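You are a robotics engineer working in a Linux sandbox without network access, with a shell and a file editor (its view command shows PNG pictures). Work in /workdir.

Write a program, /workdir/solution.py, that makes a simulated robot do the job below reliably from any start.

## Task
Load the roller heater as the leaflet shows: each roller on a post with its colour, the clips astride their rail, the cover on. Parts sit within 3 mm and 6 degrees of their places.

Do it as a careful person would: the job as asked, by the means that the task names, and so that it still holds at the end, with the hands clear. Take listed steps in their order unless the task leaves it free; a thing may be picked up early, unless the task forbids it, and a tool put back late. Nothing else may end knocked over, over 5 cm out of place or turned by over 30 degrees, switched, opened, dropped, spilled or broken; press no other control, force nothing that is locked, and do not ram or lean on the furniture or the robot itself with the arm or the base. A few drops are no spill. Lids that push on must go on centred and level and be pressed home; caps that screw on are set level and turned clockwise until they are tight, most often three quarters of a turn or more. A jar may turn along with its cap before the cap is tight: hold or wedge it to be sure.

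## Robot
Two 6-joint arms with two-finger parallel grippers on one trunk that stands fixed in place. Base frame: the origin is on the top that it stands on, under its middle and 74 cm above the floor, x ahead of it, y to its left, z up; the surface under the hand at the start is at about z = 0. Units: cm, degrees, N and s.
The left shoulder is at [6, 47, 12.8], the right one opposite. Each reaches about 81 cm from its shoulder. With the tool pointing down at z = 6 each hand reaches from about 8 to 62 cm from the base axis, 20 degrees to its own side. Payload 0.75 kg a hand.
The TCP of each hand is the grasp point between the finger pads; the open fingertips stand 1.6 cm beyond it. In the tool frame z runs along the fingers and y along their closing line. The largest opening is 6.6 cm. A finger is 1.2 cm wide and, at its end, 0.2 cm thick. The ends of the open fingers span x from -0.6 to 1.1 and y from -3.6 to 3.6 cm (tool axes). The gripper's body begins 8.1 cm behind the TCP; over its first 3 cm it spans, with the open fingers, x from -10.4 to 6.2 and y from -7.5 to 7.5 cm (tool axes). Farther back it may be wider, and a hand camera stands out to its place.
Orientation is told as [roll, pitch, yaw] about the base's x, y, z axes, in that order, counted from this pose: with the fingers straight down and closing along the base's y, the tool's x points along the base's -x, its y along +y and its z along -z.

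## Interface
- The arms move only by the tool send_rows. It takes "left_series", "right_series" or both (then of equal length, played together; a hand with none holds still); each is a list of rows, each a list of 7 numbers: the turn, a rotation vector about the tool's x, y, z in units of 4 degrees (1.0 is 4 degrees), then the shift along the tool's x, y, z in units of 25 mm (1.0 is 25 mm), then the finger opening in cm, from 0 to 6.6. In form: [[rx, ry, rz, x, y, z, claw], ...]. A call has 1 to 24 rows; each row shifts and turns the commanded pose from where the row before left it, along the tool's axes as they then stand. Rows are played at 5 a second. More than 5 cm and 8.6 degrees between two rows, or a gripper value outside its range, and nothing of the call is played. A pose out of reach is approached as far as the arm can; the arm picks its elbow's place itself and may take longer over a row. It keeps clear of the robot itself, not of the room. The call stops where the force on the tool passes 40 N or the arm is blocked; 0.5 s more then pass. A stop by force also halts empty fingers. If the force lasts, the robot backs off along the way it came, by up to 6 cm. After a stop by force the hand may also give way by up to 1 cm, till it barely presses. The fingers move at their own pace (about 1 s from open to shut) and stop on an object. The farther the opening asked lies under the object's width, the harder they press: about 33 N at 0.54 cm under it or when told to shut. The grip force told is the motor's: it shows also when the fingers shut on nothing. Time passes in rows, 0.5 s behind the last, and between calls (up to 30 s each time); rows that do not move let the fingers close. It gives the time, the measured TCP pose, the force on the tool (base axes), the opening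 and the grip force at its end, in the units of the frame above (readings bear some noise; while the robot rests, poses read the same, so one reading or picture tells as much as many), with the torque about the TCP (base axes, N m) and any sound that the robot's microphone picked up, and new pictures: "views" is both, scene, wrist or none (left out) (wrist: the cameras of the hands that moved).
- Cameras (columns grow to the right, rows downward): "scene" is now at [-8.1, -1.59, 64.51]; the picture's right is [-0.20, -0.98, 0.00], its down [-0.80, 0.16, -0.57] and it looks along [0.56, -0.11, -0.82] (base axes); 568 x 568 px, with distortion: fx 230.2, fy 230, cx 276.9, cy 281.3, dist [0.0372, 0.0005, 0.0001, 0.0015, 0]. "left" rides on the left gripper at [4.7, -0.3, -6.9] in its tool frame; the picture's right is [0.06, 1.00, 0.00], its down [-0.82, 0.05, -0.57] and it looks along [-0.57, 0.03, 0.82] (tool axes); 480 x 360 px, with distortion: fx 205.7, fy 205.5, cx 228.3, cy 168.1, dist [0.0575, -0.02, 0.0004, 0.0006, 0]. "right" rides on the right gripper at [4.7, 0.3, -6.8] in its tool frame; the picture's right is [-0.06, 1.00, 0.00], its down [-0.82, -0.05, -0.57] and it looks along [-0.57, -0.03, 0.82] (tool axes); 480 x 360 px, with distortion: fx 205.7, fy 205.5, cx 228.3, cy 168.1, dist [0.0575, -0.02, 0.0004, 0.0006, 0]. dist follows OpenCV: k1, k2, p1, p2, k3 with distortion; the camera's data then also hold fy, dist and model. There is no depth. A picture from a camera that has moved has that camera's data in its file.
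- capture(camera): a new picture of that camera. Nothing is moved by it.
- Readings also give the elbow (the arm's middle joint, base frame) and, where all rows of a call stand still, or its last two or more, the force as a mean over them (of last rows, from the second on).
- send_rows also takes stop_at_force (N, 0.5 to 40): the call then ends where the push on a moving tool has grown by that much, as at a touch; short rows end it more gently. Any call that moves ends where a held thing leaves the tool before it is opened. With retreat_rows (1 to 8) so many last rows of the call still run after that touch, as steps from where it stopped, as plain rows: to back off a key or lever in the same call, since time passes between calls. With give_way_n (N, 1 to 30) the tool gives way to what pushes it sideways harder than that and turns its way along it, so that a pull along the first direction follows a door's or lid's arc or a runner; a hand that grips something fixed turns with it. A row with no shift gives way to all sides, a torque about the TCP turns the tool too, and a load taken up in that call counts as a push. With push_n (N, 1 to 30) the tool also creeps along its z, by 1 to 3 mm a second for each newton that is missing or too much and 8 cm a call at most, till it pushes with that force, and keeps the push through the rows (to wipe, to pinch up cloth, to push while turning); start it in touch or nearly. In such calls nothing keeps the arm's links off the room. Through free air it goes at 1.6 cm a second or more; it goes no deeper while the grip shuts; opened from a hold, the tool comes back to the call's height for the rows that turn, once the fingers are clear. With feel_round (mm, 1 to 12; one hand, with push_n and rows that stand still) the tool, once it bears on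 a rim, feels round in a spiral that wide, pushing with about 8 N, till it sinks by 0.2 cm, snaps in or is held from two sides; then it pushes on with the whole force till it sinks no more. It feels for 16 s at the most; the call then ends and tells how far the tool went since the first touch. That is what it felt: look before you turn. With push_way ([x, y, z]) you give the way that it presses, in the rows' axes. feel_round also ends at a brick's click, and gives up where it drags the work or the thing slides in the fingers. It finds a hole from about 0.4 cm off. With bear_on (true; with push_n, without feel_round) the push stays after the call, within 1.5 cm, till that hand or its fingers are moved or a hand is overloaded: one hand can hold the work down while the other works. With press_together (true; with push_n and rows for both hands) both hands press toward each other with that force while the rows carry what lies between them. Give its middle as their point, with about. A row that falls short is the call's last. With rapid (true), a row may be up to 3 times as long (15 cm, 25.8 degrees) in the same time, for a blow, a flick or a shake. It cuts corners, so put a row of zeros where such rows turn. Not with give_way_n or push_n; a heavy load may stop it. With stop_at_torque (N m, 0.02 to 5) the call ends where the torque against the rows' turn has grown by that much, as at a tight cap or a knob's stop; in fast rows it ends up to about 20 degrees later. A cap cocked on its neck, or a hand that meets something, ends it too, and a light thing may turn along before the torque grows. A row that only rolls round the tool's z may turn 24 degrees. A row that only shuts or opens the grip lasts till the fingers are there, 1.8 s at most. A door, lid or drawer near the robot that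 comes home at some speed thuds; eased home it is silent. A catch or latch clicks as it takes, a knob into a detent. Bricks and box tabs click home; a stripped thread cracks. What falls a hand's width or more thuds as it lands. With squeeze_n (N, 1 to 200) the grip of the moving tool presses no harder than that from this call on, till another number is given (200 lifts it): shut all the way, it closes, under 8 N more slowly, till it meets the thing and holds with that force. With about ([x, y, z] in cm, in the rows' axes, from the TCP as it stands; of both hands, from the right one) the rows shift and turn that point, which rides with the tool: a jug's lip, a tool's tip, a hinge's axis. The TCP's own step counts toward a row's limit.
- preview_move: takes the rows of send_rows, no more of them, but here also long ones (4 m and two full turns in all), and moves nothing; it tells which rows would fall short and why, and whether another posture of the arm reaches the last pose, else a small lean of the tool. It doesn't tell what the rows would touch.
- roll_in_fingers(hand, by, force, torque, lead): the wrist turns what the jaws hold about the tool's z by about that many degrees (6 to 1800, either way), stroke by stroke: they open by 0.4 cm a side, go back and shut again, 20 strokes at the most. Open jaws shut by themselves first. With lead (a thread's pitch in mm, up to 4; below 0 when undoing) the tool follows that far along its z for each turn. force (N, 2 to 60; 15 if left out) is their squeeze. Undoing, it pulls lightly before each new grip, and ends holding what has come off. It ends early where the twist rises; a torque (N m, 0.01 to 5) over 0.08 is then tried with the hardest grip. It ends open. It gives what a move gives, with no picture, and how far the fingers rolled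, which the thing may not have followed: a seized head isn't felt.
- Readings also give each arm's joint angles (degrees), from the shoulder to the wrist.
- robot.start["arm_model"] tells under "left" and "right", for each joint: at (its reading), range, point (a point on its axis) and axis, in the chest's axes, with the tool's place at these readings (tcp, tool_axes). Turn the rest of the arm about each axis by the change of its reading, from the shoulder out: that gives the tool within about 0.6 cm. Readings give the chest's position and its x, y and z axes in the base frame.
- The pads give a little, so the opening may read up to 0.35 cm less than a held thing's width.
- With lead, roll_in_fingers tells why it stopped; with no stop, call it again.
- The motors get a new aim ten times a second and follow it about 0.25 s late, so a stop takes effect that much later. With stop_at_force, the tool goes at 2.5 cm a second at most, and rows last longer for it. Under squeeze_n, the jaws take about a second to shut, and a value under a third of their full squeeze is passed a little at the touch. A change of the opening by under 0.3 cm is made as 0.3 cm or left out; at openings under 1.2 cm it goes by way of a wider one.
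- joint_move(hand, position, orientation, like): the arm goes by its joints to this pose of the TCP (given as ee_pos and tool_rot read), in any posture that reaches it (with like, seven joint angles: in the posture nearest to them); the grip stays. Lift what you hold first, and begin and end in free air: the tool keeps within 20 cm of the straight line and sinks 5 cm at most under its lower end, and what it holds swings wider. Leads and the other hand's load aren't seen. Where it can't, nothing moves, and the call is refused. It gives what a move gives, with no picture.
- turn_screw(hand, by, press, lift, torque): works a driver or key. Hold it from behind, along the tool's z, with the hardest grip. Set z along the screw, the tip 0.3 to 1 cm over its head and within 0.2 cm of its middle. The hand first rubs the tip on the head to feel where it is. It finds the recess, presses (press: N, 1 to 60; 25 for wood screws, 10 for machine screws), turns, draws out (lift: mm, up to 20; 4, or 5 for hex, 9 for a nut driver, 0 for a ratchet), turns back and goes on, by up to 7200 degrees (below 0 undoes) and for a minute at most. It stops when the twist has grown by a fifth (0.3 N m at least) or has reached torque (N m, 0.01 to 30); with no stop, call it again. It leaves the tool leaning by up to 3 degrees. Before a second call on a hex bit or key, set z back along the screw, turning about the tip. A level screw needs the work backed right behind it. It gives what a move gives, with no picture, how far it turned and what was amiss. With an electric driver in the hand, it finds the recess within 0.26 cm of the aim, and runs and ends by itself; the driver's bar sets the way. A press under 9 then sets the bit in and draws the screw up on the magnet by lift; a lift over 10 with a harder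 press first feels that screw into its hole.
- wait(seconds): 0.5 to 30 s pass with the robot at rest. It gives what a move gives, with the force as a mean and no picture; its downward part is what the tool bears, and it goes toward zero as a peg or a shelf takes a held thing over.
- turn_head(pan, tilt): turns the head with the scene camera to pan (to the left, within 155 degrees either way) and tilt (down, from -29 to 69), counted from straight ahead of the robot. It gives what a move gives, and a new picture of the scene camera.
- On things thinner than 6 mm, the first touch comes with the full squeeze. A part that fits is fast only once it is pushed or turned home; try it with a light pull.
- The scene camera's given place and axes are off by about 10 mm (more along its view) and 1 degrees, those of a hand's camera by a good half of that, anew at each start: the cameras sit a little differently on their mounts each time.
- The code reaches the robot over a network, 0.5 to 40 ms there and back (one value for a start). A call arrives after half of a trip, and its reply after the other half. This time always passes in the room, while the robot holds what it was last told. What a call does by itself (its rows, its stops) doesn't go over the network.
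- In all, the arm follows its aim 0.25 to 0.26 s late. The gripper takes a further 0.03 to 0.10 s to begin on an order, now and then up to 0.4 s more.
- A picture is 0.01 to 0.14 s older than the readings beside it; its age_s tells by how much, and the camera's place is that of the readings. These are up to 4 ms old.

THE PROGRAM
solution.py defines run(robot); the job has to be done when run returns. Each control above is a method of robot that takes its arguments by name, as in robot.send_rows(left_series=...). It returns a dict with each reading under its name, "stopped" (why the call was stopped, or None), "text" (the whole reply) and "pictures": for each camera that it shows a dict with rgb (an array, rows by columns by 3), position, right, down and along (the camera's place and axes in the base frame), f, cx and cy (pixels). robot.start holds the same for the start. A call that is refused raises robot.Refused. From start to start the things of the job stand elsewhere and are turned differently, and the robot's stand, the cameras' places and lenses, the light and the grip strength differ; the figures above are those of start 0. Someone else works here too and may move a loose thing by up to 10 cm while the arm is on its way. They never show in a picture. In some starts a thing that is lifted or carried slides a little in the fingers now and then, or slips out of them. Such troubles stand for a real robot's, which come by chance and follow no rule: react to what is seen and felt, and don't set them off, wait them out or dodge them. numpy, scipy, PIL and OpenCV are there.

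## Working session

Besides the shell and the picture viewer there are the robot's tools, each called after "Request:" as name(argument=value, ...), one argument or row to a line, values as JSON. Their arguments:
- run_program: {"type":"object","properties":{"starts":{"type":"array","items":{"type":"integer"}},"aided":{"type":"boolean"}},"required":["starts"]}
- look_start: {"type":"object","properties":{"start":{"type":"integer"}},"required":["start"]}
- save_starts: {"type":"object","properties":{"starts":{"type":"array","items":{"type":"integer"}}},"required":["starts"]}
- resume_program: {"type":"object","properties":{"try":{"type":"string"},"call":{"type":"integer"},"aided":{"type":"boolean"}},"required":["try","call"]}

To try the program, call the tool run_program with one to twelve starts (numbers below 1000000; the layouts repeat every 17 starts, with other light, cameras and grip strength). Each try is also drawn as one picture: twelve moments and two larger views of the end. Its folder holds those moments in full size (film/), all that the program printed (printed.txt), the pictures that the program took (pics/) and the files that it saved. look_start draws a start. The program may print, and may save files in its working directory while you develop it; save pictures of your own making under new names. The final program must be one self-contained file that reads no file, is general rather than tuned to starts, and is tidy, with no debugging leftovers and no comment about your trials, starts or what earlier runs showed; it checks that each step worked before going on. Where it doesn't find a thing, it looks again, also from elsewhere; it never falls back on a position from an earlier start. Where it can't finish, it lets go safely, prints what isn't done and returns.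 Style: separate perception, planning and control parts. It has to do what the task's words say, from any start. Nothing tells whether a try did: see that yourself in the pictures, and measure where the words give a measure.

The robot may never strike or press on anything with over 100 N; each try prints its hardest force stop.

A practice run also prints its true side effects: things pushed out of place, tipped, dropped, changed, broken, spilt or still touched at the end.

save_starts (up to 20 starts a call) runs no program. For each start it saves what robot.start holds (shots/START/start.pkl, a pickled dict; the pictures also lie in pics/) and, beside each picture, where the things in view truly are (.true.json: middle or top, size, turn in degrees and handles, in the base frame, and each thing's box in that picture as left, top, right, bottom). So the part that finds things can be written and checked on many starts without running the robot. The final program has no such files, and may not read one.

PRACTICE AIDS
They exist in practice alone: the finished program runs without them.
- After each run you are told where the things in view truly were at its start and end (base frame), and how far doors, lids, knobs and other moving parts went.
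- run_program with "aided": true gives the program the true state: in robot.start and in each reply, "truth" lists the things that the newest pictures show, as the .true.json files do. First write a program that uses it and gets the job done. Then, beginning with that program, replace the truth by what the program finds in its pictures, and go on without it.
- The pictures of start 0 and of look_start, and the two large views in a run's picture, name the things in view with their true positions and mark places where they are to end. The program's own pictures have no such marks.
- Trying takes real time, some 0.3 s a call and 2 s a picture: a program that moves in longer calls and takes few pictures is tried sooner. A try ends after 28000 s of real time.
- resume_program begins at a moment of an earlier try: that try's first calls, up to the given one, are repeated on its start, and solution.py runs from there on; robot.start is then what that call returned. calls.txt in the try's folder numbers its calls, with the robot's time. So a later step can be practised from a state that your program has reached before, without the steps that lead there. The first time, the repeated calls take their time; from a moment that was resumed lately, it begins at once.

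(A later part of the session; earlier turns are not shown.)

```bash
cd /workdir && cat src/80_arm.py src/90_job.py dev/trace.py dev/replay.py dev/show.py dev/load.py dev/build.sh
```

```text
# =============================================================================
# Control
# =============================================================================

class Setback(Exception):
    """A step did not work; the job takes stock before it goes on."""


def rows_between(start, end, opening):
    change = to_twist(inverse(start) @ end)
    count = int(max(np.degrees(np.linalg.norm(change[:3])) / 8.2, np.linalg.norm(change[3:]) / 4.5)) + 1
    poses = [from_twist(change * k / count) for k in range(count + 1)]
    steps = [to_twist(inverse(a) @ b) for a, b in zip(poses, poses[1:])]
    return [np.r_[np.degrees(step[:3]) / 4, step[3:] / 2.5, opening].tolist() for step in steps]


class Arm:
    """Brings one hand to true poses, learning on the way by how much it trails its command."""

    STEP = 0.6
    FRICTION = np.array([0.15, 0.85, 0.4, 0.2, 0.3, 0.24])  # by how much each joint trails while it turns

    def __init__(self, robot, hand):
        self.robot, self.hand = robot, hand
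        self.command = read_tool_pose(robot.start, hand)
        self.model = HandModel(hand, inverse(self.command) @ read_camera_pose(robot.start["pictures"][hand]))
        self.opening = FULLY_OPEN
        self.read(robot.start)
        self.goal, self.bias, self.heading = self.tool, np.zeros(6), np.zeros(6)

    @property
    def tool(self):
        return self.model.tool(self.q)

    def read(self, reply):
        self.q = inverse_kinematics(self.hand, read_tool_pose(reply, self.hand))
        self.width = reply[self.hand + "_gripper_width"]

    def play(self, commands, **options):
        """Send commanded poses as rows."""
        rows = []
        for command in commands:
            rows += rows_between(self.command, command, self.opening)
            self.command = command
        for first in range(0, len(rows), 24):
            reply = self.robot.send_rows(**{self.hand + "_series": rows[first:first + 24]}, **options)
            self.read(reply)
            if reply["stopped"] or "out of reach" in reply["text"]:
                self.resume_from(reply)
        astray = to_twist(inverse(self.command) @ read_tool_pose(reply, self.hand))
        if np.linalg.norm(astray[:3]) > np.radians(10) or np.linalg.norm(astray[3:]) > 5:
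            self.resume_from(reply)
        return reply

    def resume_from(self, reply):
        self.command, self.goal, self.bias = read_tool_pose(reply, self.hand), self.tool, np.zeros(6)
        raise Setback(f"the {self.hand} arm stopped short: {reply['stopped'] or 'out of reach'}")

    def follow(self, goals, point):
        """Move through true poses. The bias turns and shifts the command about that point of the tool."""
        commands, bias = [], from_twist(self.bias)
        for goal in goals:
            last, self.goal = self.goal, within_reach(self.model, goal, apply(goal, point))
            self.heading = np.clip(self.heading + 6 * (self.model.joints(self.goal) - self.model.joints(last)), -1, 1)
            aim = shifted(turned_about(self.goal, bias[:3, :3], apply(goal, point)), bias[:3, 3])
            commands.append(forward_kinematics(self.hand, self.model.joints(aim) + self.heading * self.FRICTION))
        self.play(commands)

    def miss(self, goal, point):
        """The turn and the shift that would bring that point of the tool to where the goal has it."""
        return np.r_[to_twist(goal @ inverse(self.tool))[:3], apply(goal, point) - apply(self.tool, point)]

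    def travel(self, goal, point=np.zeros(3)):
        """Swing over to a pose that is clear of everything."""
        self.bias = np.zeros(6)
        self.follow(swing(self.model, self.goal, within_reach(self.model, goal, apply(goal, point))), point)
        self.bias += self.miss(self.goal, point)

    def lower(self, goal, point, push):
        """Come straight down on the goal, until the command leads by that much more. Returns the height left."""
        least = self.bias[5] - push
        while True:
            height = -self.miss(goal, point)[5]
            if height < 0.08 or self.bias[5] < least:
                return height
            step = min(height, max(self.STEP, (height - 1.5) / 2))
            self.follow([shifted(goal, (height - step) * Z)], point)
            self.bias += np.array([0.3, 0.3, 0.6, 0.7, 0.7, 1.0]) * self.miss(self.goal, point)

    def rise(self, height, point=np.zeros(3)):
        """Go straight up until that point of the tool is at the height."""
        start, self.bias[5] = self.goal, 0.0
        for _ in range(3):
            low = apply(self.tool, point)[2]
            if low > height - 0.5:
                return
            heights = np.linspace(low, height, int((height - low) / 1.5) + 2)[1:] - apply(start, point)[2]
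            self.follow([shifted(start, rise * Z) for rise in heights], point)
            self.bias[5] += self.miss(self.goal, point)[5]

    def set_fingers(self, opening, **options):
        self.opening = min(opening, FULLY_OPEN)
        self.play([self.command] * 2, **options)

    def picture(self):
        return self.play([self.command], views="wrist")["pictures"][self.hand]

    def look(self):
        picture = self.picture()
        return self.model.view(picture, self.q, self.width)


FINGERTIP = np.array([0.3, 0.0, 1.75])
SURVEY_AIMS = ((30, 20), (30, 42), (45, 26), (16, 8), (44, 4), (46, 46), (18, 30), (30, 56), (54, 14))


class Job:
    def __init__(self, robot):
        self.robot, self.table = robot, Table()
        self.arms = {hand: Arm(robot, hand) for hand in HANDS}
        self.models = {hand: arm.model for hand, arm in self.arms.items()}
        self.out, self.calibrated, self.heater_lost = set(HANDS), False, False

    # ---- Sharing the table between the hands ----

    def park(self, hand):
        arm = self.arms[hand]
        arm.rise(CARRY, FINGERTIP)
        arm.travel(tool_pose((24, 45 * SIDE[hand], 26)))
        self.out.discard(hand)

    def take_turn(self, hand):
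        for other in self.out - {hand}:
            self.park(other)
        self.out.add(hand)
        return self.arms[hand]

    # ---- Looking ----

    def look(self, arm):
        view = arm.look()
        if self.calibrated:
            self.table.bare |= looks_like_wood(view, CELLS)
        return view

    def look_from(self, hand, tool):
        arm = self.take_turn(hand)
        arm.opening = FULLY_OPEN
        arm.travel(tool)
        return self.look(arm)

    def locate_heater(self):
        """Find the heater with the head's camera, the hands out of the way."""
        for hand in sorted(self.out):
            self.park(hand)
        for pan, tilt in ((0, 58), (-20, 52), (20, 52), (0, 45)):
            picture = self.robot.turn_head(pan=pan, tilt=tilt)["pictures"]["scene"]
            fit = find_heater(View(picture, read_camera_pose(picture), SCENE_DOUBT), self.table.loaded)
            if fit:
                self.table.heater = upright(*fit.pose[:2, 3], 0, yaw_of(fit.pose))
                return
        raise Setback("the heater is not to be seen")

    def regain_heater(self):
        """Find the heater with the head's camera, then closely with that of an empty hand."""
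        self.locate_heater()
        hold = self.table.hold
        for hand in (hand for hand in HANDS if not hold or hand != hold.hand):
            for tool in calibration_poses(self.models[hand], self.table.heater, 3):
                fit = find_heater(self.look_from(hand, tool), self.table.loaded, self.table.heater, 5, 15)
                if fit:
                    self.table.heater, self.heater_lost = upright(*fit.pose[:2, 3], 0, yaw_of(fit.pose)), False
                    return
        raise Setback("the hands' cameras did not find the heater")

    def calibrate(self):
        """Learn where the cameras sit and how far the joints' readings are off, from views of the heater."""
        self.locate_heater()
        sightings = []
        for hand in HANDS:
            for tool in calibration_poses(self.models[hand], self.table.heater, 6):
                fit = find_heater(self.look_from(hand, tool), self.table.loaded, self.table.heater, 7, 15)
                if fit:
                    sightings.append((hand, self.arms[hand].q, fit))
        if min(sum(hand == sighting[0] for sighting in sightings) for hand in HANDS) < 4:
            raise Setback("the hands' cameras did not find the heater")
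        self.table.heater, misses = calibrate(self.models, sightings, self.table.heater)
        for arm in self.arms.values():
            arm.goal = arm.tool
        if misses.max() > 5:
            raise Setback("the views of the heater disagree")
        for model in self.models.values():
            model.doubt = CAMERA_DOUBT
        self.calibrated = True

    def note_parts(self, view, kinds):
        for kind in kinds:
            for fit in find_standing(view, kind):
                self.table.note(kind, fit)

    def survey(self):
        """Look over the table until every part that is still needed has been seen."""
        for height, aims, hand in itertools.product((26, 19), (SURVEY_AIMS[:3], SURVEY_AIMS[3:]), HANDS):
            for x, y in aims:
                tool = survey_pose(self.models[hand], np.array([x, y * SIDE[hand], 3.0]), height)
                if self.table.missing() and tool is not None:
                    self.note_parts(self.look_from(hand, tool), self.table.missing())

    def sight_part(self, arm, part, radius, swing):
        """Look at a loose part again and make sure that it still is where it was."""
        view, was = self.look(arm), part.place
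        fit = find_part(view, part.kind, was, radius, swing)
        if not fit:
            self.table.loose.remove(part)
            self.note_parts(view, [part.kind])
            raise Setback(f"a {part.kind.name} is not where it was")
        part.place, part.doubt = levelled(fit.pose), 0.0
        if apart(part.place, was) > 1.0:
            raise Setback(f"a {part.kind.name} has moved")

    def sight_hold(self, arm, hold):
        """Look at the part in the hand. Returns the view with that part masked."""
        view = self.look(arm)
        fit = fit_part(view, hold.kind, arm.tool @ hold.place, 0.25, 2.5, 2.5, (8, 6, 4, 3, 2.5))
        if not fit or abs(arm.width - hold.grasp.width) > 0.4:
            raise Setback(f"the {hold.kind.name} is not in the hand as it should be")
        hold.place = inverse(arm.tool) @ fit.pose
        view.mask(apply(fit.pose, hold.kind.shape.points[hold.kind.shape.stuff != CLEAR]), convex=True)
        return view

    def sight_heater(self, view):
        """Look at the heater again and make sure that it still is where it was."""
        table, was = self.table, self.table.heater
        fit = fit_heater(view, table.loaded, was) or find_heater(view, table.loaded, was, 12, 35)
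        if not fit:
            self.heater_lost = True
            raise Setback("the heater is not where it was")
        table.heater = upright(*fit.pose[:2, 3], 0, yaw_of(fit.pose))
        if apart(table.heater, was) > 1.5:
            raise Setback("the heater has moved")
        return fit.pose

    # ---- Handling ----

    def pick(self, arm, move):
        part, grasp, kind = move.part, move.grasp, move.part.kind

        def gripping(rise=0.0):
            return shifted(part.place @ move.pick_turn @ grasp.tool, rise * Z)

        arm.opening = grasp.width + PICK_MARGIN
        tip = apply(gripping(), FINGERTIP)[2]
        rise = CARRY + 1 - tip
        arm.travel(shifted(gripping(), gripping()[:3, 2] * rise / gripping()[2, 2]), grasp.pinch)
        self.sight_part(arm, part, 2.0, 12)
        arm.travel(gripping(rise), grasp.pinch)
        arm.lower(gripping(part.place[2, 3] + kind.height + 1.0 - tip), grasp.pinch, 3.0)
        self.sight_part(arm, part, 0.6, 0)
        if arm.lower(gripping(), grasp.pinch, 1.2) > 0.4:
            raise Setback(f"the fingers did not get down to the {kind.name}")
        arm.set_fingers(0.0, squeeze_n=kind.squeeze)
        self.table.loose.remove(part)
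        if abs(arm.width - grasp.width) > 0.4:
            raise Setback(f"the fingers missed the {kind.name}")
        self.table.hold = Hold(kind, arm.hand, grasp, part.place @ move.pick_turn)
        arm.rise(CARRY, self.table.hold.foot)

    def seat(self, arm, hold, move):
        kind = hold.kind

        def seated(rise=0.0):
            return shifted(hold.tool_for(heater @ move.place), rise * Z)

        heater = self.table.heater
        arm.travel(seated(CARRY - move.place[2, 3]), hold.foot)
        for _ in range(4):
            heater = self.sight_heater(self.sight_hold(arm, hold))
            arm.lower(seated(kind.entry + 0.7), hold.foot, 3.0)
            heater = self.sight_heater(self.sight_hold(arm, hold))
            if (np.linalg.norm(arm.miss(seated(), hold.foot)[3:5]) < 0.15
                    and arm.lower(seated(max(kind.entry - 0.8, 0)), hold.foot, 1.1) < 0.3
                    and arm.lower(seated(-0.1), hold.foot, 1.1) < 0.4):
                heater = self.sight_heater(self.sight_hold(arm, hold))
                if np.linalg.norm(arm.miss(seated(), hold.foot)[3:]) < 0.3:
                    return
            arm.rise(move.place[2, 3] + kind.entry + 3, hold.foot)
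        raise Setback(f"the {kind.name} does not go home")

    def stand(self, arm, hold, place):
        arm.travel(shifted(hold.tool_for(place), (CARRY - place[2, 3]) * Z), hold.foot)
        self.sight_hold(arm, hold)
        arm.lower(shifted(hold.tool_for(place), 1.0 * Z), hold.foot, 3.0)
        arm.lower(shifted(hold.tool_for(place), -0.3 * Z), hold.foot, 0.6)
        self.table.loose.append(Part(hold.kind, levelled(arm.tool @ hold.place)))

    def let_go(self, arm, margin):
        self.table.hold = None
        arm.set_fingers(arm.width + margin)
        arm.rise(CARRY + 1, FINGERTIP)

    def carry_out(self, move):
        arm = self.take_turn(move.hand)
        if not self.table.hold:
            self.pick(arm, move)
        if move.slot is None:
            self.stand(arm, self.table.hold, move.place)
            self.let_go(arm, PICK_MARGIN)
        else:
            self.seat(arm, self.table.hold, move)
            self.table.loaded |= {move.slot}
            self.let_go(arm, RELEASE_MARGIN)

    # ---- The job ----

    def recover(self):
        """Bring the hands up to where they can move freely."""
        for hand in sorted(self.out):
            arm, hold = self.arms[hand], self.table.hold
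            if hold and hold.hand == hand and arm.width > hold.grasp.width - 0.6:
                arm.rise(CARRY, hold.foot)
            elif arm.opening == 0:
                self.let_go(arm, PICK_MARGIN)
            else:
                arm.rise(CARRY + 1, FINGERTIP)

    def advance(self):
        """Take the next step."""
        if not self.calibrated:
            self.calibrate()
        elif self.heater_lost:
            self.regain_heater()
        elif self.table.missing() and not self.table.hold:
            self.survey()
            if self.table.missing():
                raise Setback("not found: " + ", ".join(kind.name for kind in self.table.missing()))
        else:
            move = plan_move(self.models, self.table)
            if not move:
                raise Setback("no hand can bring the next part to its place")
            self.carry_out(move)

    def run(self):
        for hand, arm in self.arms.items():
            arm.model.fit_mount(self.robot.start["pictures"][hand], arm.width)
        setbacks, shaken = 0, False
        while self.table.open_slots() and setbacks < 4:
            try:
                if shaken:
                    self.recover()
                shaken, done = False, len(self.table.loaded)
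                self.advance()
                setbacks *= len(self.table.loaded) == done
            except Setback as setback:
                print(setback)
                setbacks, shaken = setbacks + 1, True
        for hand in sorted(self.out):
            self.park(hand)


def run(robot):
    Job(robot).run()


# ---- dev tracing (not part of the final file) ----
import pickle as _pk, traceback as _tb, time as _time
_OUT = []
_CALLS = []
def _log(*a): _OUT.append('%4d ' % len(_CALLS) + ' '.join(str(x) for x in a))
def _r(v, n=2): return '[' + ' '.join('%.*f' % (n, x) for x in np.ravel(v)) + ']'
def _tw(T): x = to_twist(T); return _r(np.degrees(x[:3]), 1) + _r(x[3:])
class _Proxy:
    def __init__(s, r): s._r = r; s.start = r.start; s.Refused = r.Refused; s.last = r.start; s.truth = r.start.get('truth')
    def __getattr__(s, name):
        def call(**kw):
            try: rep = getattr(s._r, name)(**kw)
            except s.Refused as e:
                _log('REFUSED', name, e); _CALLS.append((name, kw, str(e))); raise
            _CALLS.append((name, kw, _strip(rep))); s.last = rep
            if rep.get('pictures') and rep.get('truth'): s.truth = rep['truth']
            if rep.get('stopped'): _log('STOPPED', rep['stopped'])
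            return rep
        return call
def _strip(rep):
    out = {k: v for k, v in rep.items() if k not in ('arm_model',)}
    out['pictures'] = {c: {k: v for k, v in p.items() if k != 'rgb'} for c, p in (rep.get('pictures') or {}).items()}
    return out
def _wrap(owner, name, after=None, before=None):
    f = owner[name] if isinstance(owner, dict) else getattr(owner, name, None)
    if f is None: return
    def g(*a, **k):
        if before: before(*a, **k)
        out = f(*a, **k)
        if after: after(out, *a, **k)
        return out
    if isinstance(owner, dict): owner[name] = g
    else: setattr(owner, name, g)
_FITS = []
def _fitlog(what, fit, guess):
    if fit is None: return _log('   ', what, 'NONE')
    _FITS.append((len(_CALLS), what, fit)) if globals().get('_KEEP') else None
    _log('   ', what, '%d/%d' % (fit.support, fit.expected), 's%.2f' % getattr(fit, 'score', 0), 'at', _r(fit.pose[:3, 3]), 'yaw %.1f tilt %.1f' % (yaw_of(fit.pose), tilt_of(fit.pose)),
         'd', _tw(inverse(guess) @ fit.pose) if guess is not None else '', 'sd', _r(np.sqrt(np.diag(fit.covariance)[3:])))
_depth = [0]
def _nested(name, label):
    f = globals()[name]
    def g(*a, **k):
        _depth[0] += 1
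        try: out = f(*a, **k)
        finally: _depth[0] -= 1
        if not _depth[0]: label(out, *a, **k)
        return out
    globals()[name] = g
_nested('fit_part', lambda o, v, kind, guess, *a, **k: _fitlog('fit ' + kind.name, o, guess))
_nested('find_part', lambda o, v, kind, guess, *a, **k: _fitlog('find ' + kind.name, o, guess))
_nested('fit_heater', lambda o, v, l, guess, *a, **k: _fitlog('fit heater', o, guess))
_nested('find_heater', lambda o, v, l, near=None, *a, **k: _fitlog('find heater', o, near))
_nested('find_standing', lambda o, v, kind: [_fitlog('standing ' + kind.name, f, None) for f in o])
_G = globals()
_wrap(_G, 'calibrate', lambda o, m, *a: _log('CALIB', _r(o[1], 1), [_r(x.offsets, 1) for x in m.values()]))
_wrap(_G, 'plan_move', lambda m, *a, **k: _log('PLAN', m and (m.hand, m.part.kind.name, _r(m.part.place[:3, 3], 1), 'grasp', [g is m.grasp for g in m.part.kind.grasps].index(True), 'slot', m.slot, _r(m.place[:3, 3], 1), 'cost %.1f' % m.cost)))
_wrap(Arm, 'follow', lambda o, s, goals, point: _log('      go', s.hand[0], _r(apply(s.tool, point)), 'miss', _r(np.degrees(s.miss(s.goal, point)[:3]), 1), _r(s.miss(s.goal, point)[3:]), 'bias', _r(s.bias[3:]), 'F', _r(s.robot.last[s.hand + '_wrist_force'], 0), 'w', s.width))
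_wrap(Arm, 'lower', lambda o, s, goal, point, *a, **k: _log('    lowered, left %.2f' % o, 'miss', _r(s.miss(goal, point)[3:5])))
_wrap(Arm, 'set_fingers', lambda o, s, op, **k: _log('    fingers', op, '->', s.width))
_wrap(Setback, '__init__', lambda o, s, m='': _log('SETBACK', m))
for _n in ('pick', 'seat', 'stand', 'survey', 'park', 'locate_heater', 'recover', 'inspect', 'check_seated'):
    _wrap(Job, _n, before=lambda *a, _n=_n, **k: _log(' ', _n.upper()))
def print(*a): _log("PRINT", *a) if not str(a[0]).startswith("calls") else __builtins__["print"](*a) if isinstance(__builtins__, dict) else __builtins__.print(*a)
_run = run
def run(robot):
    p = _Proxy(robot); t0 = _time.process_time()
    try: _run(p)
    except Exception:
        _log(_tb.format_exc()); print(_tb.format_exc()[-600:])
    finally:
        _log('END t', p.last.get('time_s'), 'cpu %.0f' % (_time.process_time() - t0))
        if not globals().get('_KEEP'):
            open('trace.txt', 'w').write('\n'.join(_OUT) + '\n')
            _pk.dump((_strip(robot.start) | {'arm_model': None}, _CALLS), open('calls.pkl', 'wb'))
            print('calls', len(_CALLS), '|', ' | '.join(l.strip()[:90] for l in _OUT if 'SETBACK' in l)[-700:])
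"""replay a run offline: R=Replay(run); R.go() runs the current sources against the logged replies"""
import pickle,glob,numpy as np,cv2,os
class End(BaseException): pass
def calls(run):
    start,C=pickle.load(open(f'/workdir/runs/{run}/calls.pkl','rb')); return start,C
import functools
@functools.lru_cache(None)
def numbers(run):
    have=sorted({int(os.path.basename(f).split('_')[0]) for f in glob.glob(f'/workdir/runs/{run}/pics/*.png')})
    return dict(zip([0]+[k+1 for k,(n,kw,r) in enumerate(calls(run)[1]) if not isinstance(r,str) and r['pictures']],have))
def withpics(run,k,rep):
    k=numbers(run).get(k,0)
    rep=dict(rep); rep['pictures']={c:{**p,'rgb':np.ascontiguousarray(cv2.imread(f'/workdir/runs/{run}/pics/{k:03d}_{c}.png')[...,::-1])} for c,p in rep['pictures'].items()}; return rep
class Fake:
    class Refused(Exception): pass
    def __init__(s,run,upto=None):
        s.run=run; st,s.C=calls(run); s.start=withpics(run,0,st); s.k=0; s.upto=upto or len(s.C)
    def __getattr__(s,name):
        def call(**kw):
            if s.k>=s.upto: raise End
            n,k,rep=s.C[s.k]; s.k+=1
            if n!=name: print('diverged at',s.k); raise End
            if isinstance(rep,str): raise s.Refused(rep)
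            return withpics(s.run,s.k,rep)
        return call
def replay(run,upto=None,patch=None):
    """runs the run's own solution.py; returns its globals (with _FITS and JOB)"""
    G={'_KEEP':True}; exec(compile(open(f'/workdir/runs/{run}/solution.py').read(),'sol','exec'),G)
    G['_wrap'](G['Job'],'__init__',lambda o,s,*a: G.__setitem__('JOB',s))
    G['_VIEWS']={}
    G['_wrap'](G['Arm'],'look',lambda o,s: G['_VIEWS'].__setitem__(len(G['_CALLS']),(o,s.tool,s.width,s.hand)))
    if patch: patch(G)
    try: G['run'](Fake(run,upto))
    except End: pass
    return G
"""show.py run call [call...]: draw the fits made on these calls' pictures"""
import sys; sys.path.insert(0,'/workdir/dev')
import load, replay
from load import mont,np
run=sys.argv[1]; ks=list(map(int,sys.argv[2:])); G=replay.replay(run,max(ks)); load.Fit=G['Fit']; ims=[];lab=[]
for k in ks:
    fs=[f for c,w,f in G['_FITS'] if c==k]
    if fs: 
        b=fs[0].view.blind.copy(); ims.append(load.drawfit(fs,2 if len(ks)<5 else 1.33))
    elif k in G['_VIEWS']: ims.append(load.drawfit(G['_VIEWS'][k][0],2 if len(ks)<5 else 1.33))
    else: continue
    lab.append(k)
mont(ims,2 if len(ks)<5 else 3,'/workdir/tmp/a.png',lab)
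"""exec all source parts into one namespace"""
import glob, pickle, json, time, sys, numpy as np
for _f in sorted(glob.glob('/workdir/src/*.py')): exec(compile(open(_f).read(),_f,'exec'),globals())
from mont import *
np.set_printoptions(precision=3,suppress=True,linewidth=200)
def log(run): return pickle.load(open(f'/workdir/runs/{run}/log.pkl','rb'))
def shot(s): return pickle.load(open(f'/workdir/shots/{s}/start.pkl','rb'))
def truth(s): return json.load(open(f'/workdir/shots/{s}/pics/000_scene.true.json'))['things']
def drawfit(fits,s=2,flip=True,gamma=.75,blind=True):
    fits=fits if isinstance(fits,(list,tuple)) else [fits]
    v=fits[0].view if isinstance(fits[0],Fit) else fits[0]; im=255*(v.rgb/255)**gamma
    if blind: im=im*(1-.3*v.blind[...,None])+.3*v.blind[...,None]*np.array([0,0,255])
    im=cv2.resize(im.astype(np.uint8),None,fx=s,fy=s,interpolation=cv2.INTER_CUBIC)
    for f in fits:
        if not isinstance(f,Fit): continue
        i,px,o=f.visible_edges(); m=dict(zip(f.index,f.misses()[0]))
        for k,p in zip(i,px):
            c=(255,255,0) if k not in m else (0,255,0) if abs(m[k])<1 else (255,0,0)
            cv2.circle(im,tuple((((p+.5)*s-.5)*16).astype(int)),18,c,-1,cv2.LINE_AA,4)
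    return np.ascontiguousarray(im[::-1,::-1]) if flip else im
def crop(im,c,r):
    c=np.array(c).astype(int); return cv2.copyMakeBorder(im,r,r,r,r,0)[max(c[1],0):max(c[1],0)+2*r,max(c[0],0):max(c[0],0)+2*r]
def bundle(build,G,obs,fixed=(),reaches=(6,5,4,3,3,2.5,2.5,2.5),damp=30.):
    """obs: list of [view,pose,doubt,extra]; build(G,extra)->shape"""
    names=[k for k in G if k not in fixed]; T0=[o[1] for o in obs]; G0=dict(G)
    for R in reaches:
        A=np.eye(len(names))*damp;b=damp*np.array([G[k]-G0[k] for k in names]); keep=[];rs=[]; cache={}
        for o,t0 in zip(obs,T0):
            v,T,D,ex=o
            if ex not in cache: cache[ex]=[build(G,ex)]+[build({**G,k:G[k]+1e-5},ex) for k in names]
            f=Fit.__new__(Fit); f.view=v; f.shape=cache[ex][0]; f.pose=T; f.others=(); f.find_edges(R); r,J=f.misses(); Jg=[]
            for s in cache[ex][1:]: f.shape=s; Jg.append((f.misses()[0]-r)/1e-5)
            Jg=np.array(Jg).T; W=1/(1+(r/(R/4))**2)/.5**2; P=np.linalg.inv(D)
            Hi=np.linalg.inv(J.T@(J*W[:,None])+P); gp=J.T@(W*r)+P@to_twist(inverse(t0)@T); Xm=J.T@(Jg*W[:,None])
            A+=Jg.T@(Jg*W[:,None])-Xm.T@Hi@Xm; b+=Jg.T@(W*r)-Xm.T@Hi@gp; keep.append((Hi,Xm,gp)); rs.append(np.median(np.abs(r)))
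        d=-np.linalg.solve(A,b)
        for k,e in zip(names,d): G[k]+=e
        for o,(Hi,Xm,gp) in zip(obs,keep): o[1]=o[1]@from_twist(-Hi@(gp+Xm@d))
    print('res',np.array(rs).round(2)); print({k:round(float(x),3) for k,x in G.items()}); print('sd',dict(zip(names,np.sqrt(np.diag(np.linalg.inv(A))).round(3).tolist())))
    return G
def darkblind(v,thr=60):
    m=(cv2.GaussianBlur(v.rgb.max(2),(0,0),1)<thr).astype(np.uint8); m=cv2.morphologyEx(m,cv2.MORPH_OPEN,np.ones((7,7)))
    n,l,st,_=cv2.connectedComponentsWithStats(m); m=np.isin(l,[k for k in range(1,n) if st[k,4]>6000])
    v.blind[cv2.dilate(m.astype(np.uint8),np.ones((7,7)))>0]=1; return v
def rawview(r,h,d=(3,.8)): p=r['pictures'][h]; return View(p,read_camera_pose(p),spread(*d))
def zoom(f,size=300,pad=.75):
    im=drawfit(f,4,flip=False); px=(f.view.project(apply(f.pose,f.shape.points))+.5)*4; c=(px.min(0)+px.max(0))/2; r=int(min(700,np.ptp(px,axis=0).max()*pad))
    return np.ascontiguousarray(cv2.resize(crop(im,np.clip(c,0,[im.shape[1]-1,im.shape[0]-1]),r),(size,size),interpolation=cv2.INTER_AREA)[::-1,::-1])
#!/bin/bash
cd /workdir; cat src/*.py > solution.py; [ "$1" = final ] || cat dev/trace.py >> solution.py; python3 -c "exec(open('solution.py').read())" && wc -l solution.py
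```

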